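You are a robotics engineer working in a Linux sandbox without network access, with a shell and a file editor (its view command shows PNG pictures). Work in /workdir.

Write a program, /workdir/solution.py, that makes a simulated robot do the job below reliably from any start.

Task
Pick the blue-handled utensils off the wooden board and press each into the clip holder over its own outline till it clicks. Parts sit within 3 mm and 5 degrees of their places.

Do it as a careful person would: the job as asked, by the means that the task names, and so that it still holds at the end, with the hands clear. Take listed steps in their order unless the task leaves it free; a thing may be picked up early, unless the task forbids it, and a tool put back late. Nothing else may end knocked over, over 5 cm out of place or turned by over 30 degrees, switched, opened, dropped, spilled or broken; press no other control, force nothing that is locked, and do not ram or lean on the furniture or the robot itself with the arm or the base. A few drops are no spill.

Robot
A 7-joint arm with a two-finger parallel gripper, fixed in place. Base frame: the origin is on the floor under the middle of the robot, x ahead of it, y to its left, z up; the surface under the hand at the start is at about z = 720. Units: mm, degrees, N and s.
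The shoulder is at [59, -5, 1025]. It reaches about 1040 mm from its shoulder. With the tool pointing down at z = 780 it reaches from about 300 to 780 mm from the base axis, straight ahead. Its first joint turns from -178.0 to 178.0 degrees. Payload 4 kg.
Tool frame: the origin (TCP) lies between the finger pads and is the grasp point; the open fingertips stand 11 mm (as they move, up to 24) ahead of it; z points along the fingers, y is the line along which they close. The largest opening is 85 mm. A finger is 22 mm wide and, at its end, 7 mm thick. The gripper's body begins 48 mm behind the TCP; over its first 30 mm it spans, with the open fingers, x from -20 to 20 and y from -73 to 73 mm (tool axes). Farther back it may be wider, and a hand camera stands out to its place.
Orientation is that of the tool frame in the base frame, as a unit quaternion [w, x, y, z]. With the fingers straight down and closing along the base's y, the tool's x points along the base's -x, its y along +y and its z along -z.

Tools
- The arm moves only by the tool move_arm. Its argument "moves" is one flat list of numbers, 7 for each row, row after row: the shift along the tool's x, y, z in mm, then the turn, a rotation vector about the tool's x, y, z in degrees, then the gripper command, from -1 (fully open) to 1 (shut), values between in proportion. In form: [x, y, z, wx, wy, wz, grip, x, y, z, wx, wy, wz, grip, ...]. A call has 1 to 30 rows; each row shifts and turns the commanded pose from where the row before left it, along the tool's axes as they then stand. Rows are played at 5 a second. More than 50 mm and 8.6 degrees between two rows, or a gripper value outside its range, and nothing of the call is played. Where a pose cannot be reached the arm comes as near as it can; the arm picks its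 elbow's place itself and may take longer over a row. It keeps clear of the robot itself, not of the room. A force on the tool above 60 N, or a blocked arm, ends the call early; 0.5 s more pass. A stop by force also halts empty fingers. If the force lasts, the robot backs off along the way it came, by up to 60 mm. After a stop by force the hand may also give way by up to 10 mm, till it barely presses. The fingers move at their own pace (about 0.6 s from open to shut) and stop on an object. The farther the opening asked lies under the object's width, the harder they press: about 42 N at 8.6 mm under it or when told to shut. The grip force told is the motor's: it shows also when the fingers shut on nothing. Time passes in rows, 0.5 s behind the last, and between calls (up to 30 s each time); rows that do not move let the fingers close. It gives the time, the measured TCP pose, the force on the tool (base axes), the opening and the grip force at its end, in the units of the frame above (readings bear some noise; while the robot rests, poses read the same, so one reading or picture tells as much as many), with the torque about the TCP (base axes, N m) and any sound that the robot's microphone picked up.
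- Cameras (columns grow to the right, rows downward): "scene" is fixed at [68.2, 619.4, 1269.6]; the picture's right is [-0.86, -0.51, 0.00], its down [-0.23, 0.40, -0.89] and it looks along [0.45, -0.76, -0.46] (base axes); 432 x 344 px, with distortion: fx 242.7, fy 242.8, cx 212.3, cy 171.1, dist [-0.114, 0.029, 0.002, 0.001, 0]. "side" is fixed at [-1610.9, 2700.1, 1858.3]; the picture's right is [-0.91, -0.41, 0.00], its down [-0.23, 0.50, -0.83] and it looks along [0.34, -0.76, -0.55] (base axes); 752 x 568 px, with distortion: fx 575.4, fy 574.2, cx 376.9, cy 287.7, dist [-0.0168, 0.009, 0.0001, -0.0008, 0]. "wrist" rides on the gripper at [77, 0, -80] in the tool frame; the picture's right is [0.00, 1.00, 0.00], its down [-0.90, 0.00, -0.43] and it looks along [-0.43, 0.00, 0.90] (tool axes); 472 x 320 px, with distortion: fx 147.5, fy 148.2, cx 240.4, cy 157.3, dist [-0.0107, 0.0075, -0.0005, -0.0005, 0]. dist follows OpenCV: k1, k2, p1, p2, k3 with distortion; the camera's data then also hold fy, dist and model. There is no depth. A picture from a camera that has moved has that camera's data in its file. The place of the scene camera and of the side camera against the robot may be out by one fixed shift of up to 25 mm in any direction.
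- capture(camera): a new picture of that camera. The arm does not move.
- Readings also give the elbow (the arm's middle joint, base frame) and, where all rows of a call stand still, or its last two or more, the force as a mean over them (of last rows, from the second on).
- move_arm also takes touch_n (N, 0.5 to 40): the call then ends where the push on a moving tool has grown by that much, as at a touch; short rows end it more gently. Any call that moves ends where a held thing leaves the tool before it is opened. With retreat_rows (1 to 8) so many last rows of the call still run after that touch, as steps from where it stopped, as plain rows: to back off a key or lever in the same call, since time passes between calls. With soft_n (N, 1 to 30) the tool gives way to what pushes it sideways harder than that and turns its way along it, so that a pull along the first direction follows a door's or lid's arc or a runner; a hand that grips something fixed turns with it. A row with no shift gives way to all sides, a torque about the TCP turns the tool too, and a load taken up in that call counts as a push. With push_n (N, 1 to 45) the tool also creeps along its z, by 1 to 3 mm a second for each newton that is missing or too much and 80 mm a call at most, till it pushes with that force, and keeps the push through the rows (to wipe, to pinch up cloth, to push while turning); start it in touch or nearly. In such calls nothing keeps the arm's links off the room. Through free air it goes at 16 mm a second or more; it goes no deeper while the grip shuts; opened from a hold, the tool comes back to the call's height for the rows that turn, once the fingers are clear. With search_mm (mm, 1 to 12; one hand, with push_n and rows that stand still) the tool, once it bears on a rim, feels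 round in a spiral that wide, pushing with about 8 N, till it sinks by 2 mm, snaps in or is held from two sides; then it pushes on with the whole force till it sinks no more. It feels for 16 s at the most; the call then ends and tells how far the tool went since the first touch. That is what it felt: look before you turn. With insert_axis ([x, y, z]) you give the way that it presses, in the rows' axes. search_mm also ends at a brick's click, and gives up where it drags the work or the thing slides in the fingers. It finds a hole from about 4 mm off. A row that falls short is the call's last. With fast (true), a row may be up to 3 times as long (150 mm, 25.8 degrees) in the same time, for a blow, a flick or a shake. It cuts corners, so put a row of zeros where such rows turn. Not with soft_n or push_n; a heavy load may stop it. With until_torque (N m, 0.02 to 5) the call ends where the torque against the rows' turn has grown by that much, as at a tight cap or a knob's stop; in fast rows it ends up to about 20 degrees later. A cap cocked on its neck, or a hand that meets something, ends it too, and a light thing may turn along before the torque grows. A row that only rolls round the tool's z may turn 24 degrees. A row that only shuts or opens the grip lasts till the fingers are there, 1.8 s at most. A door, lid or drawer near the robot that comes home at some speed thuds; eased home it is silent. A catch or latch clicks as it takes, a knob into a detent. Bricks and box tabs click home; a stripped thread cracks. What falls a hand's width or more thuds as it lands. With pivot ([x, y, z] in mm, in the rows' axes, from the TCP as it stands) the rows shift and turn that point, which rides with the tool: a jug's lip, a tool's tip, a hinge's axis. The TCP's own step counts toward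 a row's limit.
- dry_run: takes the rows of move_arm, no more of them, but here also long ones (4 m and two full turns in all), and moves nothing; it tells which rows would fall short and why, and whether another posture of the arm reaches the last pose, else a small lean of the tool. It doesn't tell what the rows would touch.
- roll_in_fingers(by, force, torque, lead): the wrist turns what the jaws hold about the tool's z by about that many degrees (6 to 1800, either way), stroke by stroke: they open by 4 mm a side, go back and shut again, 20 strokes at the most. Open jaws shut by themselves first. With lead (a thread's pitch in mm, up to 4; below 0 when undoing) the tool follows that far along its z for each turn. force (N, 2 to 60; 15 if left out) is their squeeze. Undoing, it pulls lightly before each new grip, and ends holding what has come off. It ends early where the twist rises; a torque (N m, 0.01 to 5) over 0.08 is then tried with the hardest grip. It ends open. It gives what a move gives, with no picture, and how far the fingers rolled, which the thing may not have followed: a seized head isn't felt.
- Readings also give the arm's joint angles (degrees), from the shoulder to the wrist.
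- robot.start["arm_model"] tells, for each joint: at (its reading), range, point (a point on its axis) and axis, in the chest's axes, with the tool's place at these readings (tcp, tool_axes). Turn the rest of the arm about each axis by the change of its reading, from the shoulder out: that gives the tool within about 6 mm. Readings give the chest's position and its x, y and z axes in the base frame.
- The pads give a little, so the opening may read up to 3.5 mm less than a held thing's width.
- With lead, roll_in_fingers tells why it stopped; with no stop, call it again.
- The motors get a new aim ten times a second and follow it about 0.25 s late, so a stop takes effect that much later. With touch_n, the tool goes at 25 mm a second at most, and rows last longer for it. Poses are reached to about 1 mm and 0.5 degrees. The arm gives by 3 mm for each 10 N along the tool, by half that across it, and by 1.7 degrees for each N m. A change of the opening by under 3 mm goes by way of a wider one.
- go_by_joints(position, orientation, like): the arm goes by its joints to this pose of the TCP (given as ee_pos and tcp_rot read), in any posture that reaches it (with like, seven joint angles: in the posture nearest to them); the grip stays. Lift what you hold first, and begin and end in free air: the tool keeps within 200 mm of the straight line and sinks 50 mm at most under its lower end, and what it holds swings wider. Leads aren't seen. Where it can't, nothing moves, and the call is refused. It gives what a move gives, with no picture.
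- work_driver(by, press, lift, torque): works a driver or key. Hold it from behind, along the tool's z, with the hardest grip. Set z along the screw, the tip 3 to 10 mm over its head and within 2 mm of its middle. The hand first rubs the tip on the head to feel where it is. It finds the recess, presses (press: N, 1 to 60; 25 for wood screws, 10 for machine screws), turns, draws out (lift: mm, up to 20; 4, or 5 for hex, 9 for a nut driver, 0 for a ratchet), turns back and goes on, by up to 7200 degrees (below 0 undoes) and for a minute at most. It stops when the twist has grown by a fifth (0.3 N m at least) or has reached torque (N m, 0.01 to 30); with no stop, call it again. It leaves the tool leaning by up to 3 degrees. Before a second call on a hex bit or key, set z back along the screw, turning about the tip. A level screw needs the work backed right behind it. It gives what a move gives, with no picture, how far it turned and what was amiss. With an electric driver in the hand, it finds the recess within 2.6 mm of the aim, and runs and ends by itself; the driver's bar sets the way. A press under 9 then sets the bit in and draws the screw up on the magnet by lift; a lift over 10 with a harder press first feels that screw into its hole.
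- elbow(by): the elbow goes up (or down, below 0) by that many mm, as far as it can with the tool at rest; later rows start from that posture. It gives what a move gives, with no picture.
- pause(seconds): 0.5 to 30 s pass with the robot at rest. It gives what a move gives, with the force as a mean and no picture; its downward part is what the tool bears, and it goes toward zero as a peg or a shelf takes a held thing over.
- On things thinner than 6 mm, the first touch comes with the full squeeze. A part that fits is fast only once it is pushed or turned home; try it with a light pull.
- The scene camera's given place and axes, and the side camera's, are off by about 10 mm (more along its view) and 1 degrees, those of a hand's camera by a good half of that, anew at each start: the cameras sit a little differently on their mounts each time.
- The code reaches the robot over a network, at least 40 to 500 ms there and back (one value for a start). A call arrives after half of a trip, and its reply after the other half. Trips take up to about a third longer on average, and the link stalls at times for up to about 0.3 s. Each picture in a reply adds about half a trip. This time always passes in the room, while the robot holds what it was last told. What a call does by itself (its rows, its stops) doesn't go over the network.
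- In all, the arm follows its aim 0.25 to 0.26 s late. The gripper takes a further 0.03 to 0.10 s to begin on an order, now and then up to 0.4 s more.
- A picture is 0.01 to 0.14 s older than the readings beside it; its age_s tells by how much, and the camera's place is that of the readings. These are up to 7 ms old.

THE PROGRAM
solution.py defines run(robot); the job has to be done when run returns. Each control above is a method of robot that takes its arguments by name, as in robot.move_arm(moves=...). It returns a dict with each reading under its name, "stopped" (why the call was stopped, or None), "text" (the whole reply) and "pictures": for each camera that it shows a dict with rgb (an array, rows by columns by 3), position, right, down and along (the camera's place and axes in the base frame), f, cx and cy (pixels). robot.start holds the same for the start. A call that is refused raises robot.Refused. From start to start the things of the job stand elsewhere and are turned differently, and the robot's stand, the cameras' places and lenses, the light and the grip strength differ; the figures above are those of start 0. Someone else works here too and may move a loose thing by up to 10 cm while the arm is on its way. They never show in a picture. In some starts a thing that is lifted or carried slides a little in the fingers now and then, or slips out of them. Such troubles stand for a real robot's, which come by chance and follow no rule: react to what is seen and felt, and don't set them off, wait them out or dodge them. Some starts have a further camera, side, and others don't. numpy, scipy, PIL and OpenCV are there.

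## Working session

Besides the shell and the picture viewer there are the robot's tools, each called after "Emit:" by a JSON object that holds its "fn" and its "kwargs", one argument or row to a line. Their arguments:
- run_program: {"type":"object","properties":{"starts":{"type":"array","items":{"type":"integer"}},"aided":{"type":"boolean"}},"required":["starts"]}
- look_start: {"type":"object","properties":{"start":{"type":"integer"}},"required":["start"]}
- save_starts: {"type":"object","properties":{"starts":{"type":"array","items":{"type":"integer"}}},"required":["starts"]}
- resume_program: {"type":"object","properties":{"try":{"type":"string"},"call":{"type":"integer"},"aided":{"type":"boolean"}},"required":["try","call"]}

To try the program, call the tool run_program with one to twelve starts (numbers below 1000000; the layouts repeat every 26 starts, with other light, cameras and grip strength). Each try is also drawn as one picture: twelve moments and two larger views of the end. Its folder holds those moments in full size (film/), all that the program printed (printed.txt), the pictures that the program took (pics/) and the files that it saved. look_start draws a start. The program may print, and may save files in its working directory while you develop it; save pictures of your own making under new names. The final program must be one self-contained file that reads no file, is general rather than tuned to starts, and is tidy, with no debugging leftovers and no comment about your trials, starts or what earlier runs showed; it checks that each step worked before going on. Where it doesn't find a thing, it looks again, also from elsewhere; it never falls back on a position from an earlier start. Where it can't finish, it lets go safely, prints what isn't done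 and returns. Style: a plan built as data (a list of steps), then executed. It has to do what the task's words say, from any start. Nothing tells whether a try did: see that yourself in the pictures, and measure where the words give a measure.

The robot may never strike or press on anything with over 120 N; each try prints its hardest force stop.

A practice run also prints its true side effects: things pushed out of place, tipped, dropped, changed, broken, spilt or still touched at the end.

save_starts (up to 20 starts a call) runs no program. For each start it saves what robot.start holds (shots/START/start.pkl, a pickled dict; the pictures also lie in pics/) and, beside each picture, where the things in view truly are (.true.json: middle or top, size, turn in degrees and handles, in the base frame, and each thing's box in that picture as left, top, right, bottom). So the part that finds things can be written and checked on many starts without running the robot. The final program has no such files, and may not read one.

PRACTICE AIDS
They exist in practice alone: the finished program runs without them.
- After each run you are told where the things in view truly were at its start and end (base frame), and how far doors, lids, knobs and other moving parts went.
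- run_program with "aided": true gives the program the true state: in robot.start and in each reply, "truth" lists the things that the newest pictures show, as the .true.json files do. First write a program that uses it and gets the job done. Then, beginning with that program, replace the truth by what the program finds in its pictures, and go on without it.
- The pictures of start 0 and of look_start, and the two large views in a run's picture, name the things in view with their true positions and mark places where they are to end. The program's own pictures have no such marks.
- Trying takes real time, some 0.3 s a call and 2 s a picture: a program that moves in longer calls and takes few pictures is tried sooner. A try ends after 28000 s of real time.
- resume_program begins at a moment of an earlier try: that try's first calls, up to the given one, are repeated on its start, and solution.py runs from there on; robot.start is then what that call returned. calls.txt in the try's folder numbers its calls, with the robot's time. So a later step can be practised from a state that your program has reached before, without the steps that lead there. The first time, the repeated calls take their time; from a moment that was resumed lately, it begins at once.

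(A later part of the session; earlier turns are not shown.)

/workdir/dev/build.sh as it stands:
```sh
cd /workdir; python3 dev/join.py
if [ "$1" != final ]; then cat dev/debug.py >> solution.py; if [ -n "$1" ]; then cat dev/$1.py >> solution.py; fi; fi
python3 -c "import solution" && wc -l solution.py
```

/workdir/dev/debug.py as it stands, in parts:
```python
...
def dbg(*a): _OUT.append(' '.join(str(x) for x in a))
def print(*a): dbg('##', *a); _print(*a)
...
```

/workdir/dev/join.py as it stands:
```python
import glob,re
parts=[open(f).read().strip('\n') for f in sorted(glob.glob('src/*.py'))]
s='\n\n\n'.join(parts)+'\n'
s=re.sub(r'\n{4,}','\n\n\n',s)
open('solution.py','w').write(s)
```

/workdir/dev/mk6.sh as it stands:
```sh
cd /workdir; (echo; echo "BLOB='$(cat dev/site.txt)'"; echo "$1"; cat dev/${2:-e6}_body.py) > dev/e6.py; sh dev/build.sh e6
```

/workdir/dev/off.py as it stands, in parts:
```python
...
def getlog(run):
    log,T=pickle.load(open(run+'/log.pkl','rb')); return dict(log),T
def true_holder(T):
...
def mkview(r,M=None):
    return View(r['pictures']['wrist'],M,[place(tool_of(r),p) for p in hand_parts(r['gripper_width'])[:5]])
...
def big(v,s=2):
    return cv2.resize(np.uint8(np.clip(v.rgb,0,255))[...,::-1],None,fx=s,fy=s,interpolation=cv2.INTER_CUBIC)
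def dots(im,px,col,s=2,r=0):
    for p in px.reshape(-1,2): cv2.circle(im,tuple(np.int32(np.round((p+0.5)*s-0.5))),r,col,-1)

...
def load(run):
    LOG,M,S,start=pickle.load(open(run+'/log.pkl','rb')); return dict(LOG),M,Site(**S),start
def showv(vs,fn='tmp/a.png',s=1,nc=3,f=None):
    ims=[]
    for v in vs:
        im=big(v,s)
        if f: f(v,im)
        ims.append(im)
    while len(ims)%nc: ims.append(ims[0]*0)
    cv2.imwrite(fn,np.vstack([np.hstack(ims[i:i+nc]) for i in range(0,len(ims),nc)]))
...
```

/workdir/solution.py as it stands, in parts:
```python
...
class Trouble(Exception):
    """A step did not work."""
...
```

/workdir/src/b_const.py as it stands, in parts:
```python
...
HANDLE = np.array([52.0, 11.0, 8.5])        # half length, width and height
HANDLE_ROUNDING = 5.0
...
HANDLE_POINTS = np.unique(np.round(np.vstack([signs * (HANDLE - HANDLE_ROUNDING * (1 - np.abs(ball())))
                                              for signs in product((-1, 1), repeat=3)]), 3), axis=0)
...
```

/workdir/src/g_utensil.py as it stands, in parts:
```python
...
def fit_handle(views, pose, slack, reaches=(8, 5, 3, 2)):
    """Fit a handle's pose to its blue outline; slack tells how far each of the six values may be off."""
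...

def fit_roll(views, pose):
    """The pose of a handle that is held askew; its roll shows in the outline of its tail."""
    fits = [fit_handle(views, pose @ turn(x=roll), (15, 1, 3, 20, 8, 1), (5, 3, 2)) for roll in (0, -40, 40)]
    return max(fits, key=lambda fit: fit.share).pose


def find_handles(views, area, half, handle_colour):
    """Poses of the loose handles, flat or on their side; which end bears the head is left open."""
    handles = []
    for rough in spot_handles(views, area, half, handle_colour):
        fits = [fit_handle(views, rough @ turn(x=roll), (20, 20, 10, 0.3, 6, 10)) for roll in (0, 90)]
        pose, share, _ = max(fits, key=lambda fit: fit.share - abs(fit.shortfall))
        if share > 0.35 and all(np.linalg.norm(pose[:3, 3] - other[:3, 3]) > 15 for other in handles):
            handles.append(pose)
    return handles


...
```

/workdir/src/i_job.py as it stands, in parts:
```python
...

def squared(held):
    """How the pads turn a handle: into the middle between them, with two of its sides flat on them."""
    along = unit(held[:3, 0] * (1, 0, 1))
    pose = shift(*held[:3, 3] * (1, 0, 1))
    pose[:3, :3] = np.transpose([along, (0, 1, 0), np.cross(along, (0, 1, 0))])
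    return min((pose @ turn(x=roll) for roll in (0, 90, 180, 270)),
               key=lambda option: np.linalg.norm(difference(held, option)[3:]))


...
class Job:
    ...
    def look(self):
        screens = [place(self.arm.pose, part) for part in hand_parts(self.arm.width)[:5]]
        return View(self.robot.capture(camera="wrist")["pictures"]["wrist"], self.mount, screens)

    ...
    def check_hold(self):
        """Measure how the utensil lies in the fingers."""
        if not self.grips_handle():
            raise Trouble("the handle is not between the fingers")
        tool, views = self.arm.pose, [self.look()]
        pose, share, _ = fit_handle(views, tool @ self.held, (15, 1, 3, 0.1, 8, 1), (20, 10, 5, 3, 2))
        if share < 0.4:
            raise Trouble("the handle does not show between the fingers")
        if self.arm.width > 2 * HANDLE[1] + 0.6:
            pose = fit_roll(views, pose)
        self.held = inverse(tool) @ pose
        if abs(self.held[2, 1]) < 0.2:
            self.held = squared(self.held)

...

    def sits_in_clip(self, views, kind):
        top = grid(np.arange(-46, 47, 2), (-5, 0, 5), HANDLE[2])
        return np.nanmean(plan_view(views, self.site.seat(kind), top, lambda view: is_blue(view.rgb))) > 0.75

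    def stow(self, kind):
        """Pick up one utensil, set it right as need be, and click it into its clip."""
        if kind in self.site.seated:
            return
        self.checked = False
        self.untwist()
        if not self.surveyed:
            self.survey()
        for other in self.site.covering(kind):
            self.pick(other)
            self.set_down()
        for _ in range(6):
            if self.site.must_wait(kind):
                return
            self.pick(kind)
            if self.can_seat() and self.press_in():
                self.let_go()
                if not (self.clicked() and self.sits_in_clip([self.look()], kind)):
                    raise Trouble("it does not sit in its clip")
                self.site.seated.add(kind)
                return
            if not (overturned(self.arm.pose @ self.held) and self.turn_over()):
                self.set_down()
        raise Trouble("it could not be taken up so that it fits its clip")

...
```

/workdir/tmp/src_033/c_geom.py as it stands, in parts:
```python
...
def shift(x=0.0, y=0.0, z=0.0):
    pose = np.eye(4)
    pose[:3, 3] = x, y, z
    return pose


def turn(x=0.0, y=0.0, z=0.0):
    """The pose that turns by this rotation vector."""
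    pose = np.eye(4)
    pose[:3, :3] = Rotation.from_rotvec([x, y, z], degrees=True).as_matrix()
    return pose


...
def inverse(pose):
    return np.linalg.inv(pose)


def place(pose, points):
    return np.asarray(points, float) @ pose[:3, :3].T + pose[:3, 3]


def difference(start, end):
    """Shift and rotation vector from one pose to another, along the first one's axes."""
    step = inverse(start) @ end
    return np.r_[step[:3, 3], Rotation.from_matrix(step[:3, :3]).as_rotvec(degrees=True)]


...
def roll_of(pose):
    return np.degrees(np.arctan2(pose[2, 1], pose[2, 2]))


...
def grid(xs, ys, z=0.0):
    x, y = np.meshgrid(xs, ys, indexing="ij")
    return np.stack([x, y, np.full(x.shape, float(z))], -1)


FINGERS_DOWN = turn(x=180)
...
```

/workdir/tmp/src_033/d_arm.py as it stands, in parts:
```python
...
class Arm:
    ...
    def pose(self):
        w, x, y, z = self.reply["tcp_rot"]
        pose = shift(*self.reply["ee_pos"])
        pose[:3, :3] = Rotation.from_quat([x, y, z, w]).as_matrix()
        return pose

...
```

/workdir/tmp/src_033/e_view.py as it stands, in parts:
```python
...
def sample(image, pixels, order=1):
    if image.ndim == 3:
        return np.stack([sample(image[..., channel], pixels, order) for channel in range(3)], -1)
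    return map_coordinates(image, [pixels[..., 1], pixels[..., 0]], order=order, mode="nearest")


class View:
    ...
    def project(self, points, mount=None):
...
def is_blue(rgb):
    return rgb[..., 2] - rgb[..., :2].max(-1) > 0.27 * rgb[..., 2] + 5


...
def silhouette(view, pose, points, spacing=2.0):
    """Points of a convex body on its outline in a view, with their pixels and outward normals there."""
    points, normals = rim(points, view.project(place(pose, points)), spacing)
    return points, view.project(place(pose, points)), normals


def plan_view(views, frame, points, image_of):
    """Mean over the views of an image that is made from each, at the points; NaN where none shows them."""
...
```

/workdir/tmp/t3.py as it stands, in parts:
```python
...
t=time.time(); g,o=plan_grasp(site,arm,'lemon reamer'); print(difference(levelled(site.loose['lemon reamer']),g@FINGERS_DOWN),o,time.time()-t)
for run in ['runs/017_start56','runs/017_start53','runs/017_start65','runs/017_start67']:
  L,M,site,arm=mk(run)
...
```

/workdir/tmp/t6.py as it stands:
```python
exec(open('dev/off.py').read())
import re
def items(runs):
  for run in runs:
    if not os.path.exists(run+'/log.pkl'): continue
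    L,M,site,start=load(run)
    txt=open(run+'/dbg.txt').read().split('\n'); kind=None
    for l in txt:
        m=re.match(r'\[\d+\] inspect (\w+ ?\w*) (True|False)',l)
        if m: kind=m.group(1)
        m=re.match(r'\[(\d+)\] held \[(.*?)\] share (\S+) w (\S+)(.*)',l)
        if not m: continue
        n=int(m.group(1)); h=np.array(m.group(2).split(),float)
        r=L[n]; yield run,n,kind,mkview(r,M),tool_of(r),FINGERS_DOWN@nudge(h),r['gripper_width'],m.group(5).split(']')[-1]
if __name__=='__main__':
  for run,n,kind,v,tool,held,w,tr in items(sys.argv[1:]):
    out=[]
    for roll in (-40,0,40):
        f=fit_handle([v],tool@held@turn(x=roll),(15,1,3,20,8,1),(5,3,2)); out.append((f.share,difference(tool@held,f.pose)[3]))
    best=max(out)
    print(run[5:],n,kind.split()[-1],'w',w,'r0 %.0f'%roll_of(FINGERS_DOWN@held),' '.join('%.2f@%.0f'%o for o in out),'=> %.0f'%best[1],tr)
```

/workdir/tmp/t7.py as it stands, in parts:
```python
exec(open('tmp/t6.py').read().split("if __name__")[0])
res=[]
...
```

```bash
cd /workdir && grep -v "stop: None" runs/036_start55/dbg.txt | cut -c1-175
```

```text
[19] survey {'mallet': '(-32,-214,5 h171 p-3 r-0)', 'reamer': '(-55,-285,6 h3 p5 r0)'} walls ['(36,-382,-19 h-90 p0 r0)'] board (36,90,-7 h-0 p0 r0) [174. 408.] 11s
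[24] inspect lemon reamer True (-55,-285,6 h2 p5 r0) 2s
   grasp [-0.  -0.  16.5 -0.   0.  -0. ] 36 0s
[33] held [ -1.    0.  -16.3  -0.   -5.7  -0. ] share 1.09 w 21.6 err [-0.5  0.2  0.4] [42.0, 184.0, 42.0] 5
   [35] stop: stopped in row 7: the force on the tool changed by as much a  [594.4 273.4 761.2] F [ 0.  -0.2  0.5] M [0.03, 0.1, 0.02] w 21.6 
PREPARED lemon reamer 10
[62] survey {'mallet': '(-33,-213,5 h171 p-3 r0)', 'reamer': '(-31,306,7 h-1 p5 r0)'} walls ['(35,-382,-19 h-90 p0 r0)'] board (35,90,-7 h-0 p0 r0) [173.2 408. ] 12s
[67] inspect lemon reamer True (-30,307,8 h-1 p5 r0) 1s
   grasp [ 0.   0.  16.5 -0.  -0.   0. ] 36 0s
[76] held [ -2.7   1.7 -20.1 -46.8  -1.4  -0.8] share 0.97 w 22.9 err [-2.3  4.2 -2.4] [42.0, 184.0, 42.0] 10
   [78] stop: stopped in row 8: the force on the tool changed by as much a  [588.2 281.2 760.7] F [ 0.  -0.1  0.6] M [-0.01, 0.08, 0.0] w 22.9 
[81] set down (-37,252,55 h1 p2 r-133) 0s
[86] inspect lemon reamer True (-36,309,7 h0 p5 r0) 1s
   grasp [ 0.   0.  16.5 -0.   0.  -0. ] 36 0s
[95] held [ -0.5   0.  -16.8   0.   -5.4  -0. ] share 1.07 w 21.9 err [-1.1  0.2 -0.4] [42.0, 184.0, 42.0] 5
[97] held [  1.1   0.  -17.   -0.   -0.8  -0. ] share 0.92 w 21.9 err [-0.  -0.1 -1. ] [42.0, 184.0, 42.0] 4
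[106] pressed True [0.1 0.4 0.  0.3 0.  0. ] F [0.6 1.6 6.2]
[109] sits lemon reamer True
```

```bash
cd /workdir && cat > tmp/t9.py <<'E'
exec(open('tmp/t6.py').read().split("if __name__")[0])
want={'036_start55':[76,95],'033_start80':[421,423,446,535,583],'033_start91':[149],'013_start32':[420,113],'017_start67':[172],'027_start55':[76,141],'029_start55':[93],'034_start93':[68],'017_start60':[190]}
ims=[]
for run,n,kind,v,tool,held,w,tr in items(['runs/'+k for k in want]):
    if n not in want[run[5:]]: continue
    held=squared(held)
    f=fit_handle([v],tool@held,(15,1,3,0.1,8,1),(20,10,5,3,2))
    c=np.int32(v.project(place(f.pose,[[-50,0,4]]))[0])
    s=5; im=big(v,s)
    for roll,col in ((0,(0,255,0)),(-40,(0,0,255))):
        g=fit_handle([v],f.pose@turn(x=roll),(15,1,3,20,8,1),(5,3,2))
        dots(im,silhouette(v,g.pose,HANDLE_POINTS)[1],col,s,1)
    a=im[max(0,(c[1]-32)*s):(c[1]+22)*s,(c[0]-22)*s:(c[0]+22)*s]; a=cv2.resize(a,(220,270)); cv2.putText(a,f'{run[5:8]}/{n} {w}{tr}',(2,14),0,0.45,(0,255,255),1); ims.append(a)
while len(ims)%6: ims.append(ims[0]*0)
cv2.imwrite('tmp/a.png',np.vstack([np.hstack(ims[i:i+6]) for i in range(0,len(ims),6)]))
E
python3 tmp/t9.py
```

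```text
(no output)
```

View /workdir/tmp/a.png

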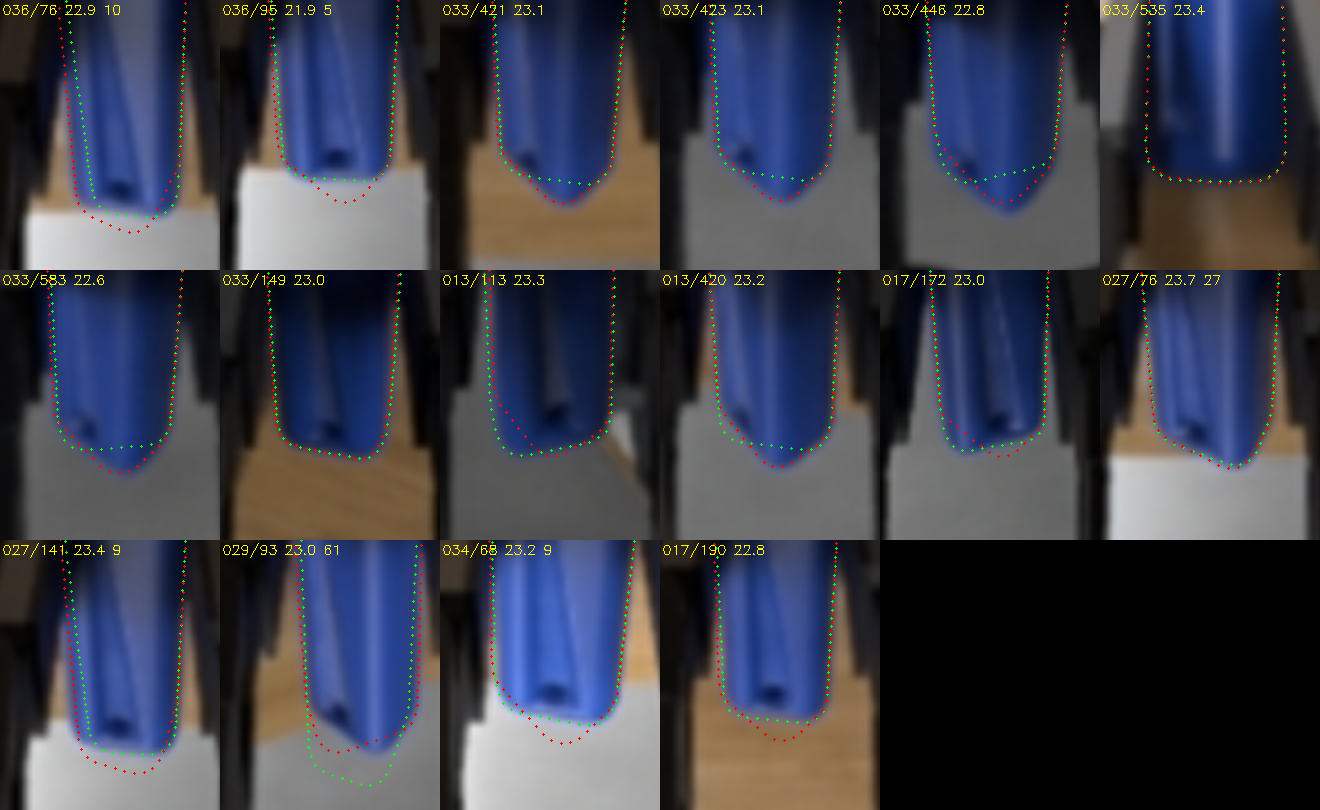

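```bash
cd /workdir && python3 - <<'E'
p='src/g_utensil.py'; s=open(p).read()
a=s.index('def fit_roll'); b=s.index('def find_handles')
s=s[:a]+'''def fit_roll(view, pose):
    """The pose of a handle that is held askew; its roll shows in the outline of its tail."""
    blue = gaussian_filter(np.float32(is_blue(view.rgb)), 0.8)

    def tail_evidence(option):
        points, pixels, normals = silhouette(view, option, HANDLE_POINTS, 1.0)
        contrast = sample(blue, pixels - 1.5 * normals) - sample(blue, pixels + normals)
        return contrast[points[:, 0] < HANDLE_ROUNDING - HANDLE[0]].mean()

    return max((pose @ shift(x) @ turn(x=roll) for x in np.arange(-10, 10.1, 1) for roll in range(-65, 66, 5)),
               key=tail_evidence)


'''+s[b:]
open(p,'w').write(s)
E
cat > tmp/t7.py <<'E'
exec(open('tmp/t6.py').read().split("if __name__")[0])
res=[]
for run,n,kind,v,tool,held,w,tr in items(sys.argv[2:]):
    if w<20: continue
    if w<22.55 and n%4: continue
    t=time.process_time()
    h0=squared(held)
    if abs(h0[2,1])>0.5: h0=h0@turn(x=90)
    f=fit_handle([v],tool@h0,(15,1,3,0.1,8,1),(20,10,5,3,2))
    p=tool@squared(inverse(tool)@f.pose)
    d=difference(p,fit_roll(v,p))
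    res.append((run[5:],n,kind.split()[-1],w,roll_of(FINGERS_DOWN@held),d,tr,time.process_time()-t,difference(FINGERS_DOWN,h0)[4:]))
pickle.dump(res,open(sys.argv[1],'wb'))
E
cat > tmp/t8.py <<'E'
import pickle,numpy as np
res=pickle.load(open('tmp/r1.pkl','rb'))+pickle.load(open('tmp/r2.pkl','rb'))
print(len(res),np.mean([r[7] for r in res])); ok=[]
for run,n,kind,w,r0,d,tr,_,p in res:
    if abs(d[3])>9 or w>22.55: print(run,n,kind,'w',w,'r0 %.0f'%r0,'=> %.0f'%d[3],'x %.0f'%d[0],'pitch %.0f'%np.abs(p).max(),tr)
    else: ok.append((d[3],d[0]))
ok=np.array(ok); print(len(ok),np.percentile(ok,[0,1,5,50,95,99,100],axis=0).T.round(1))
E
(python3 tmp/t7.py tmp/r1.pkl runs/03[3-6]_* & python3 tmp/t7.py tmp/r2.pkl runs/017_* runs/013_* runs/02[6-9]_* runs/03[0-2]_*; wait); python3 tmp/t8.py
```

```text
179 0.5692125318268151
033_start80 76 brush w 22.3 r0 -0 => 15 x 1 pitch 2  
033_start80 347 reamer w 22.6 r0 -12 => -15 x 4 pitch 4  
033_start80 421 reamer w 23.1 r0 -0 => -45 x -3 pitch 8  
033_start80 423 reamer w 23.1 r0 -0 => -45 x -3 pitch 4  
033_start80 446 reamer w 22.8 r0 -0 => -40 x -6 pitch 7  
033_start80 535 reamer w 23.4 r0 -180 => 60 x -0 pitch 63  
033_start80 557 reamer w 23.0 r0 -0 => -45 x 1 pitch 5  
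033_start80 559 reamer w 23.0 r0 -0 => -40 x -2 pitch 3  
033_start80 571 reamer w 22.6 r0 -0 => -40 x -3 pitch 3  
033_start80 583 reamer w 22.6 r0 -0 => -35 x -4 pitch 6  
033_start82 130 reamer w 23.4 r0 24 => 25 x 1 pitch 8  
033_start82 149 reamer w 22.7 r0 -0 => -10 x 1 pitch 5  
033_start82 151 reamer w 22.7 r0 -0 => -10 x 1 pitch 4  
033_start91 149 reamer w 23.0 r0 -12 => -10 x -0 pitch 4  
033_start93 271 reamer w 23.6 r0 16 => 20 x -1 pitch 2  
033_start96 245 reamer w 22.9 r0 -0 => -10 x 0 pitch 5  
033_start96 247 reamer w 22.9 r0 -0 => -10 x 1 pitch 3  
034_start93 49 reamer w 23.5 r0 16 => 20 x -1 pitch 3  5
034_start93 68 reamer w 23.2 r0 -0 => -5 x 1 pitch 4  9
034_start93 70 reamer w 22.9 r0 -0 => -5 x 1 pitch 4  9
035_start93 52 reamer w 23.7 r0 15 => 15 x -1 pitch 6  5
036_start55 76 reamer w 22.9 r0 -47 => -10 x 0 pitch 2  10
017_start53 205 mallet w 22.7 r0 -0 => -5 x 1 pitch 4 
017_start53 208 mallet w 22.7 r0 -0 => -5 x 0 pitch 5 
017_start56 76 brush w 22.5 r0 -0 => 10 x -1 pitch 16 
017_start56 134 reamer w 23.8 r0 28 => 25 x 2 pitch 7 
017_start56 152 reamer w 23.3 r0 -0 => 10 x 0 pitch 5 
017_start60 190 reamer w 22.8 r0 -0 => -10 x 1 pitch 4 
017_start60 192 reamer w 22.8 r0 -0 => -10 x 1 pitch 4 
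017_start65 150 reamer w 22.6 r0 -0 => -10 x 1 pitch 8 
017_start65 153 reamer w 22.6 r0 -0 => -10 x 1 pitch 7 
017_start67 172 reamer w 23.0 r0 16 => 20 x 0 pitch 4 
013_start30 134 reamer w 23.3 r0 28 => 30 x 4 pitch 9 
013_start32 113 whisk w 23.3 r0 -0 => 20 x -0 pitch 7 
013_start32 115 whisk w 23.3 r0 -0 => 10 x -0 pitch 7 
013_start32 121 whisk w 23.3 r0 -0 => 20 x -0 pitch 7 
013_start32 420 scoop w 23.2 r0 -0 => -50 x -0 pitch 3 
013_start39 132 reamer w 23.4 r0 -0 => -15 x 1 pitch 8 
013_start39 135 reamer w 22.9 r0 -0 => -10 x 1 pitch 7 
027_start55 76 reamer w 23.7 r0 -45 => -20 x -2 pitch 4  27
027_start55 141 reamer w 23.4 r0 -45 => -5 x 0 pitch 2  9
029_start55 93 reamer w 23.0 r0 -66 => -40 x 3 pitch 0  61
030_start56 64 reamer w 23.5 r0 28 => 25 x 1 pitch 3  6
030_start56 160 whisk w 21.9 r0 180 => -25 x 0 pitch 62  4
030_start56 220 mallet w 22.0 r0 -180 => 10 x 1 pitch 6  1
030_start56 240 mallet w 22.0 r0 180 => -65 x 0 pitch 67  4
031_start56 90 reamer w 23.4 r0 28 => 25 x 1 pitch 7  5
031_start56 108 reamer w 22.6 r0 -0 => 10 x 0 pitch 5  10
031_start56 111 reamer w 22.6 r0 -0 => 10 x 0 pitch 4  8
031_start56 156 whisk w 22.0 r0 180 => -65 x 0 pitch 58  3
031_start56 204 mallet w 21.9 r0 180 => -65 x 0 pitch 65  2
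032_start55 164 mallet w 21.9 r0 180 => 65 x 0 pitch 65  2
127 [[-5.  -5.  -5.  -0.   5.   5.   5. ]
 [-8.  -1.  -0.   1.   1.   2.7  3. ]]
```

```bash
cd /workdir && python3 - <<'E'
p='src/g_utensil.py'; s=open(p).read()
s=s.replace("for x in np.arange(-10, 10.1, 1) for roll in range(-65, 66, 5)),\n               key=tail_evidence)","for x in range(-8, 9) for roll in range(-55, 56, 5)), key=tail_evidence)")
s=s.replace('''    return max((pose @ shift(x) @ turn(x=roll) for x in range(-8, 9) for roll in range(-55, 56, 5)), key=tail_evidence)''','''    return max((pose @ shift(x) @ turn(x=roll) for x in range(-8, 9) for roll in range(-55, 56, 5)), key=evidence)''').replace("def tail_evidence","def evidence")
open(p,'w').write(s)
p='src/i_job.py'; s=open(p).read()
s=s.replace('''def squared(held):''','''def squared(held, rolls=(0, 90, 180, 270)):''').replace('''    return min((pose @ turn(x=roll) for roll in (0, 90, 180, 270)),
               key=lambda option: np.linalg.norm(difference(held, option)[3:]))''','''    return min((pose @ turn(x=roll) for roll in rolls), key=lambda option: np.linalg.norm(difference(held, option)[3:]))''')
a=s.index("        tool, views = self.arm.pose, [self.look()]"); b=s.index("        if abs(self.held[2, 1]) < 0.2:")
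s=s[:a]+'''        tool, view = self.arm.pose, self.look()
        pose, share, _ = fit_handle([view], tool @ self.held, (15, 1, 3, 0.1, 8, 1), (20, 10, 5, 3, 2))
        if share < 0.4:
            raise Trouble("the handle does not show between the fingers")
        self.held = inverse(tool) @ pose
        across_corners, tail_in_sight = self.arm.width > 2 * HANDLE[1] + 0.6, abs(self.held[2, 0]) < 0.5
        if across_corners and tail_in_sight:
            self.held = inverse(tool) @ fit_roll(view, tool @ squared(self.held, (0, 180)))
'''+s[b:]
open(p,'w').write(s)
E
sh dev/build.sh final; awk 'length>120{print FILENAME": "FNR}' solution.py; sh dev/mk6.sh "SEATED=['whisk','basting brush','portion scoop']; KINDS=[('lemon reamer',54)]" e9
```

```text
1364 solution.py
1460 solution.py
```

Emit:
{"fn": "resume_program", "kwargs": {
  "try": "017_start55",
  "call": 121,
  "aided": true
}}

```text
start 55: the program ran to its end; ended at 340 s after 90 calls; force stops 0; side effects: none; picture: runs/037_start55/film.png
truly, at the start (base frame, mm): blue-handled portion scoop middle [615.0, 378.0, 741.0], turned -87.0 degrees; blue-handled basting brush middle [620.0, 454.0, 740.0], turned 88.0 degrees; blue-handled whisk middle [520.0, 263.0, 742.0], turned 92.0 degrees; blue-handled lemon reamer middle [609.0, -288.0, 749.0], turned -87.0 degrees; blue-handled meat mallet middle [541.0, -211.0, 740.0], turned 81.0 degrees; utensil clip holder middle [625.0, -5.0, 750.0], turned -90.0 degrees; soup spoon middle [795.0, -210.0, 738.0], turned 84.0 degrees
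truly, at the end (base frame, mm): blue-handled portion scoop middle [612.0, 115.0, 758.0], turned -90.0 degrees; blue-handled basting brush middle [617.0, 55.0, 764.0], turned -90.0 degrees; blue-handled whisk middle [626.0, -5.0, 764.0], turned -90.0 degrees; blue-handled lemon reamer middle [605.0, -65.0, 764.0], turned -90.0 degrees; blue-handled meat mallet middle [541.0, -211.0, 740.0], turned 81.0 degrees; utensil clip holder middle [625.0, -5.0, 750.0], turned -90.0 degrees; long wooden board middle [660.0, 85.0, 726.0], turned -90.0 degrees; dessert fork middle [802.0, 40.0, 742.0], turned 93.0 degrees; soup spoon middle [795.0, -210.0, 738.0], turned 84.0 degrees
PREPARED lemon reamer 5 38
lemon reamer True True 90
```

```bash
cd /workdir && grep -v "stop: None" runs/037_start55/dbg.txt | cut -c1-175
```

```text
[19] survey {'mallet': '(-32,-214,5 h171 p-3 r-0)', 'reamer': '(-55,-285,6 h2 p5 r0)'} walls ['(36,-382,-19 h-90 p0 r0)'] board (36,90,-7 h-0 p0 r0) [174. 408.] 11s
[24] inspect lemon reamer True (-55,-285,6 h2 p4 r-0) 2s
   grasp [ 0.   0.  16.5 -0.   0.  -0. ] 36 0s
[32] held [ -0.7   0.  -16.6   0.   -5.7  -0. ] share 1.08 w 21.7 err [0.1 0.4 0.4] [42.0, 184.0, 42.0] 5
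   [34] stop: stopped in row 1: the held thing left the tool; the commande  [596.1 271.8 776.3] F [ 0.2 -0.1 -0.3] M [0.01, -0.01, 0.01] w 0.1 
PREPARED lemon reamer 5
[61] survey {'mallet': '(-33,-213,5 h172 p-4 r0)', 'reamer': '(-81,390,6 h40 p6 r-0)'} walls ['(35,-382,-19 h-90 p0 r0)'] board (35,90,-7 h-0 p0 r0) [173.2 408. ] 17s
[66] inspect lemon reamer True (-81,390,7 h40 p5 r0) 2s
   grasp [ 0.  -0.  16.5 -0.   0.  -0. ] 36 0s
[75] held [ -0.    0.  -17.    0.   -5.5  -0. ] share 1.12 w 22.0 err [ 0.1 -0.1  0.6] [42.0, 184.0, 42.0] 6
[77] held [ -0.2   0.  -17.7  -0.   -5.2  -0. ] share 1.05 w 22.0 err [-0.8  0.2 -0.1] [42.0, 184.0, 42.0] 0
[87] pressed True [-0.8  0.4 -0.2 -0.1  0.5 -0.3] F [-0.9  1.5  8.8]
[90] sits lemon reamer True
```

```bash
cd /workdir && sh dev/build.sh
```

```text
1434 solution.py
```

Emit:
{"fn": "resume_program", "kwargs": {
  "try": "033_start80",
  "call": 409,
  "aided": true
}}

```text
start 80: the program ran to its end; ended at 1262 s after 257 calls; force stops 0; side effects: none; picture: runs/038_start80/film.png
truly, at the start (base frame, mm): blue-handled portion scoop middle [615.0, 278.0, 741.0], turned -87.0 degrees; blue-handled basting brush middle [620.0, 354.0, 740.0], turned 88.0 degrees; blue-handled whisk middle [631.0, 202.0, 747.0], turned 93.0 degrees; blue-handled lemon reamer middle [594.0, -442.0, 737.0], turned 93.0 degrees; blue-handled meat mallet middle [625.0, -313.0, 744.0], turned 92.0 degrees; small end plug middle [533.0, 459.0, 735.0], turned 0.0 degrees; rinse nozzle middle [579.0, 459.0, 735.0], turned 0.0 degrees; rinse nozzle middle [625.0, 459.0, 735.0], turned 0.0 degrees; rinse nozzle block middle [579.0, 485.0, 726.0], turned -90.0 degrees; rinse nozzle middle [533.0, 511.0, 735.0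], turned 0.0 degrees; red-handled portion scoop middle [795.0, 260.0, 741.0], turned 4.0 degrees; small end plug middle [579.0, 511.0, 735.0], turned 0.0 degrees; long wooden board middle [660.0, -15.0, 726.0], turned -90.0 degrees; rinse nozzle middle [625.0, 511.0, 735.0], turned 0.0 degrees; brass thumb nut middle [715.0, 450.0, 729.0], turned 0.0 degrees; utensil clip holder middle [625.0, -105.0, 750.0], turned -90.0 degrees
truly, at the end (base frame, mm): blue-handled portion scoop middle [612.0, 15.0, 758.0], turned -90.0 degrees; blue-handled basting brush middle [616.0, -45.0, 769.0], turned -97.0 degrees; blue-handled whisk middle [627.0, -105.0, 764.0], turned -90.0 degrees; blue-handled lemon reamer middle [605.0, -165.0, 764.0], turned -90.0 degrees; blue-handled meat mallet middle [617.0, -225.0, 764.0], turned -90.0 degrees; utensil clip holder middle [625.0, -105.0, 750.0], turned -90.0 degrees; long wooden board middle [660.0, -15.0, 726.0], turned -90.0 degrees; dessert fork middle [802.0, -60.0, 742.0], turned 93.0 degrees; soup spoon middle [795.0, -310.0, 738.0], turned 84.0 degrees; red-handled portion scoop middle [795.0, 260.0, 741.0], turned 4.0 degrees
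seat the portion scoop: the arm stopped on its way (stopped in row 10: the held thing left the tool; the commanded pose is now the measured one)
seat the lemon reamer: the arm stopped on its way (stopped in row 7: the held thing left the tool; the commanded pose is now the measured one)
All five utensils sit in their clips.
```

```bash
cd /workdir && grep -v "stop: None" runs/038_start80/dbg.txt | cut -c1-175
```

```text
[14] holder [ 624.8 -105.   738.9] 0.1 mount [-2.9  4.8 -7.6  0.  -0.2  0.3] board (37,89,-7 h-0 p0 r0) [174.  406.5] 10s
[19] sits lemon reamer False
[19] sits whisk True
[19] sits meat mallet False
[19] sits basting brush True
[19] sits portion scoop False
premarked {'whisk', 'basting brush'}
[38] survey {'mallet': '(52,-206,3 h-178 p1 r0)', 'reamer': '(8,-363,-4 h-177 p4 r-0)', 'scoop': '(-55,367,5 h7 p4 r0)'} walls ['(35,-383,-19 h-90 p0 r0)'] board (36,90,-7 h-0
[43] inspect portion scoop True (-55,367,5 h8 p3 r-0) 2s
   grasp [-0.   0.  16.5 -0.  -0.  -0. ] 36 0s
[52] held [ -0.7   0.  -19.4  -0.   -2.7  -0. ] share 1.11 w 21.9 err [-0.5  0.3  3.3] [48.0, 199.0, 28.0] 4
   [53] stop: stopped in row 10: the held thing left the tool; the command  [567.8  14.6 832.7] F [-0.1  0.3 -3.4] M [-0.03, 0.01, 0.0] w 0.1 
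## seat the portion scoop: the arm stopped on its way (stopped in row 10: the held thing left the tool; the commanded pose is now the measured one)
[68] holder again [ 624.7 -104.9  738.9] 0.0 mount [-2.9  4.8 -7.6  0.  -0.2  0.3]
[89] survey {'mallet': '(52,-206,3 h-178 p1 r0)', 'reamer': '(9,-364,-5 h-178 p4 r0)', 'scoop': '(-58,288,5 h6 p3 r-0)'} walls ['(35,-383,-19 h-90 p0 r0)'] board (35,90,-7 h0 
[94] inspect portion scoop True (-57,288,6 h6 p3 r-0) 2s
   grasp [ 0.  -0.  16.5 -0.   0.   0. ] 36 0s
[103] held [ -1.4   0.  -15.7  -0.   -3.   -0. ] share 0.98 w 22.2 err [-0.2  0.3  4.6] [48.0, 199.0, 28.0] 4
[105] held [ -1.8   0.  -16.6   0.   -2.4  -0. ] share 1.02 w 22.2 err [-0.6 -0.2  3.5] [48.0, 199.0, 28.0] 1
[115] pressed True [-0.4 -0.9 -1.3 -0.2 -0.2 -0.1] F [-0.1 -1.9  6. ]
[118] sits portion scoop True
[124] inspect lemon reamer True (7,-362,-3 h-178 p5 r0) 3s
   grasp [  0.  -10.6  13.6  28.    0.   -0. ] 29 2s
[133] held [ -2.1   0.  -20.3 -20.   -2.5  -0.4] share 0.7 w 23.8 err [ 0.8  1.5 -4.3] [42.0, 184.0, 42.0] 10
   [134] stop: stopped in row 7: the held thing left the tool; the commande  [ 630.9 -310.6  838.9] F [ 0.4  1.  -1. ] M [-0.2, 0.08, -0.03] w 0.2 
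## seat the lemon reamer: the arm stopped on its way (stopped in row 7: the held thing left the tool; the commanded pose is now the measured one)
[152] holder again [ 624.7 -104.9  738.9] 0.0 mount [-2.9  4.8 -7.6  0.  -0.2  0.3]
[169] survey {'mallet': '(52,-206,3 h-178 p1 r0)', 'reamer': '(60,-339,-5 h-171 p4 r-0)'} walls ['(36,-382,-19 h-90 p0 r0)'] board (36,90,-7 h-0 p0 r0) [174. 408.] 9s
[175] inspect lemon reamer True (59,-340,-5 h-171 p4 r0) 3s
   grasp [16.  -2.8 17.6 20.  -0.  -0. ] 29 1s
   [180] stop: stopped in row 13: the force on the tool changed by as much   [ 666.2 -443.   757.2] F [ 0.7  0.8 -0.1] M [0.02, 0.01, 0.0] w 28.8 
   [182] stop: stopped in row 4: the force on the tool changed by as much a  [ 666.5 -439.9  757.3] F [-0.4  0.5  1.7] M [0.04, 0.02, 0.0] w 28.7 
   [184] stop: stopped in row 7: the force on the tool changed by as much a  [ 667.8 -446.7  754.8] F [0.1 0.2 0. ] M [-0.04, -0.01, 0.02] w 28.7 
[187] held [ -8.5   0.  -17.3 -25.   -6.4  -1.4] share 0.43 w 23.6 err [ 9.8 -2.3  4.8] [42.0, 184.0, 42.0] 7
   [190] stop: stopped in row 6: the force on the tool changed by as much a  [635.2 110.7 769.9] F [ 0.6  0.4 -1.4] M [0.0, 0.0, -0.02] w 23.5 
[193] set down (14,196,73 h3 p-3 r-155) 0s
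[198] inspect lemon reamer True (-9,225,7 h-1 p5 r0) 1s
   grasp [ 0.   0.  16.5 -0.   0.  -0. ] 36 0s
[207] held [ -1.2   0.  -17.2   0.   -4.9  -0. ] share 1.05 w 21.9 err [ 0.1  0.7 -0.7] [42.0, 184.0, 42.0] 5
[209] held [ -0.8   0.  -17.8   0.   -1.5  -0. ] share 0.95 w 21.9 err [ 0.4  0.3 -1.3] [42.0, 184.0, 42.0] 2
[219] pressed True [ 0.1  0.8 -0.8  0.2 -0.   0.1] F [-1.2  1.1  7.5]
[222] sits lemon reamer True
[227] inspect meat mallet True (50,-206,5 h-178 p1 r-0) 2s
   grasp [ 0.   0.  16.5 -0.   0.  -0. ] 36 0s
[236] held [ -0.5   0.  -18.1  -0.   -0.8  -0. ] share 1.03 w 21.9 err [ 1.7  0.2 -0.7] [44.0, 208.0, 28.0] 2
[239] held [ -2.    0.  -18.6  -0.   -1.4  -0. ] share 0.98 w 21.9 err [ 0.4 -0.1 -0.4] [44.0, 208.0, 28.0] 1
[248] pressed True [ 0.4  1.1  0.1 -0.1 -0.1 -0. ] F [-2.3  2.6  8.9]
[251] sits meat mallet True
[256] sits lemon reamer True
[256] sits whisk True
[256] sits meat mallet True
[256] sits basting brush True
[256] sits portion scoop True
## All five utensils sit in their clips.
calls 257 time 1262.2 cpu 74 max J3 67.1 elbow-wall 296
```

```bash
cd /workdir && cat > tmp/t10.py <<'E'
exec(open('dev/off.py').read())
import re
res=[]
for run in sys.argv[2:]:
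    if not os.path.exists(run+'/log.pkl'): continue
    L,M,site,start=load(run)
    ms=re.findall(r'\[(\d+)\] sits (\w+ ?\w*) True',open(run+'/dbg.txt').read())
    ns=sorted(L)
    for n,kind in ms:
        n=int(n); many=sum(1 for a,_ in ms if int(a)==n)>1
        i=ns.index(n); vs=[mkview(L[k],M) for k in (ns[i-1:i+1] if many else [n])]
        seat=site.seat(kind)
        f=fit_handle(vs,seat,(3,5,3 if many else 1,0.1,3 if many else 1,8),(5,3,2))
        res.append((run[5:],n,kind,many,f.share,difference(seat,f.pose)))
pickle.dump(res,open(sys.argv[1],'wb'))
E
(python3 tmp/t10.py tmp/r1.pkl runs/03[3-8]_* & python3 tmp/t10.py tmp/r2.pkl runs/017_* ; wait); python3 - <<'E'
import pickle,numpy as np
np.set_printoptions(suppress=True,precision=1,linewidth=200)
res=pickle.load(open('/workdir/tmp/r1.pkl','rb'))+pickle.load(open('/workdir/tmp/r2.pkl','rb'))
for many in (False,True):
    a=np.array([np.r_[r[4]*10,r[5]] for r in res if r[3]==many and not(r[0]=='038_start80' and 'brush' in r[2])])
    print(many,len(a)); print(np.percentile(a,[0,2,50,98,100],axis=0))
for r in res:
    if r[0]=='038_start80' and 'brush' in r[2]: print(r)
E
cd /workdir; python3 - <<'E'
exec(open('dev/off.py').read())
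L,M,site,start=load('runs/038_start80'); ns=sorted(L)
cv2.imwrite('tmp/a.png',np.hstack([big(mkview(L[n],M),2)[:520,160:800] for n in ns[-2:]]))
E
```

```text
False 106
[[ 5.3 -1.1 -1.3  0.2 -0.   0.6 -1.4]
 [ 5.7 -0.7 -1.2  0.5 -0.   0.8 -1. ]
 [ 6.6  0.5  0.5  1.1 -0.   1.6 -0.1]
 [ 7.6  2.   2.1  1.5  0.   2.   0.7]
 [ 7.7  2.4  2.2  1.8  0.   2.   1. ]]
True 119
[[ 4.9 -0.5 -1.6 -0.6 -0.   1.1 -1.6]
 [ 5.1 -0.4 -1.3 -0.1 -0.   1.3 -1.4]
 [ 5.9  0.5  0.9  1.8  0.   2.9 -0. ]
 [ 7.   1.9  4.   5.4  0.   4.3  1.9]
 [ 7.2  2.5  4.1  5.8  0.   4.9  2.2]]
('038_start80', 19, 'basting brush', True, np.float64(0.5632911392405063), array([ 0.8,  4.6,  8.9,  0. ,  2.6, -5.9]))
('038_start80', 256, 'basting brush', True, np.float64(0.5189873417721519), array([ 0.7,  4.7,  8.7,  0. ,  2.7, -5.9]))
```

View /workdir/tmp/a.png

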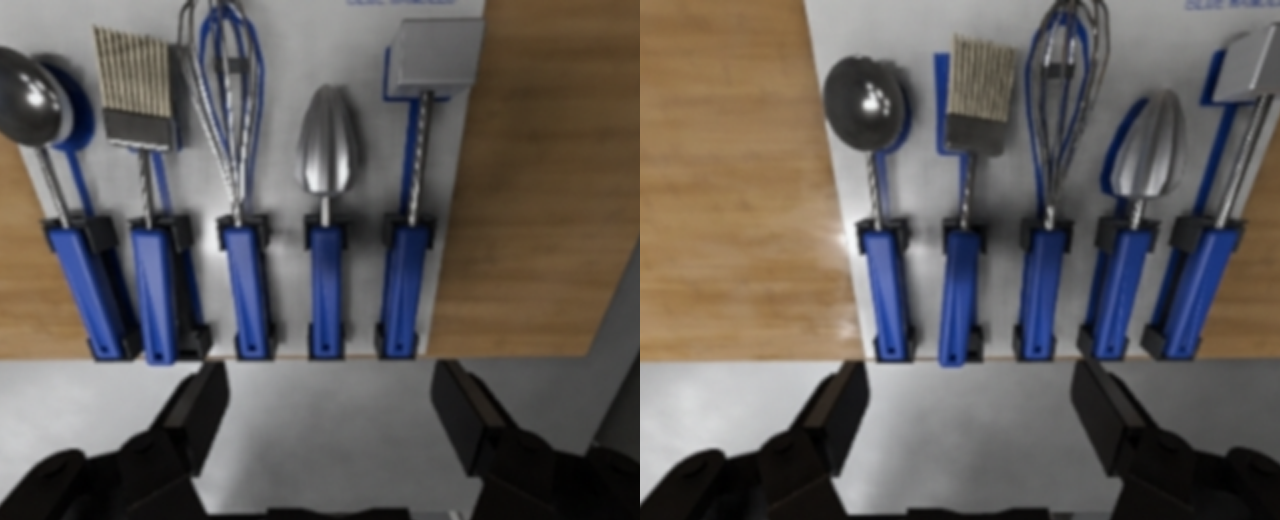

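```bash
cd /workdir && python3 - <<'E'
p='src/i_job.py'; s=open(p).read()
a=s.index("    def sits_in_clip"); b=s.index("    def stow")
s=s[:a]+'''    def sits_in_clip(self, views, kind):
        seat, top = self.site.seat(kind), grid(np.arange(-46, 47, 2), (-5, 0, 5), HANDLE[2])
        blue = np.nanmean(plan_view(views, seat, top, lambda view: is_blue(view.rgb)))
        seen = fit_handle(views, seat, (3, 5, 1, 0.1, 1, 8), (5, 3, 2)).pose
        return blue > 0.75 and abs(difference(seat, seen)[5]) < 3.5

'''+s[b:]
open(p,'w').write(s)
E
sed -i 's/f=fit_handle(vs,seat,(3,5,3 if many else 1,0.1,3 if many else 1,8),(5,3,2))/f=fit_handle(vs,seat,(3,5,1,0.1,1,8),(5,3,2))/' tmp/t10.py
(python3 tmp/t10.py tmp/r1.pkl runs/03[3-8]_* & python3 tmp/t10.py tmp/r2.pkl runs/017_* runs/013_*; wait); python3 - <<'E'
import pickle,numpy as np
np.set_printoptions(suppress=True,precision=1,linewidth=200)
res=pickle.load(open('/workdir/tmp/r1.pkl','rb'))+pickle.load(open('/workdir/tmp/r2.pkl','rb'))
for many in (False,True):
    a=np.array([np.r_[r[4]*10,r[5]] for r in res if r[3]==many and not(r[0]=='038_start80' and 'brush' in r[2])])
    print(many,len(a)); print(np.percentile(a,[0,2,50,98,100],axis=0))
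for r in res:
    if abs(r[5][5])>2.3: print(r)
E
sh dev/build.sh
```

```text
False 162
[[ 5.  -1.8 -1.3  0.  -0.   0.4 -1.4]
 [ 5.3 -0.8 -1.1  0.5 -0.   0.8 -1. ]
 [ 6.6  0.5  0.5  1.1  0.   1.6 -0.2]
 [ 7.6  1.4  2.   1.6  0.   1.9  0.8]
 [ 7.7  2.4  2.2  1.8  0.   2.   1.1]]
True 231
[[ 3.9 -3.4 -1.9 -0.2 -0.   0.5 -1.5]
 [ 4.3 -1.2 -1.1 -0.  -0.   0.6 -1.1]
 [ 5.2  0.5  0.9  1.   0.   1.1 -0.1]
 [ 6.4  1.5  3.5  2.3  0.   1.7  0.9]
 [ 6.9  1.6  3.9  2.5  0.   1.9  1.6]]
('038_start80', 19, 'basting brush', True, np.float64(0.3096774193548387), array([-0. ,  4.6,  2.5,  0. , -0.8, -4.1]))
('038_start80', 256, 'basting brush', True, np.float64(0.33548387096774196), array([-0.2,  4.8,  2.1,  0. , -0.5, -4.2]))
1436 solution.py
```

```bash
cd /workdir && sed -i 's/abs(difference(seat, seen)\[5\]) < 3.5/abs(difference(seat, seen)[5]) < 3/' src/i_job.py && sh dev/build.sh && rm -rf tmp/src_039 && cp -r src tmp/src_039
```

```text
1436 solution.py
```

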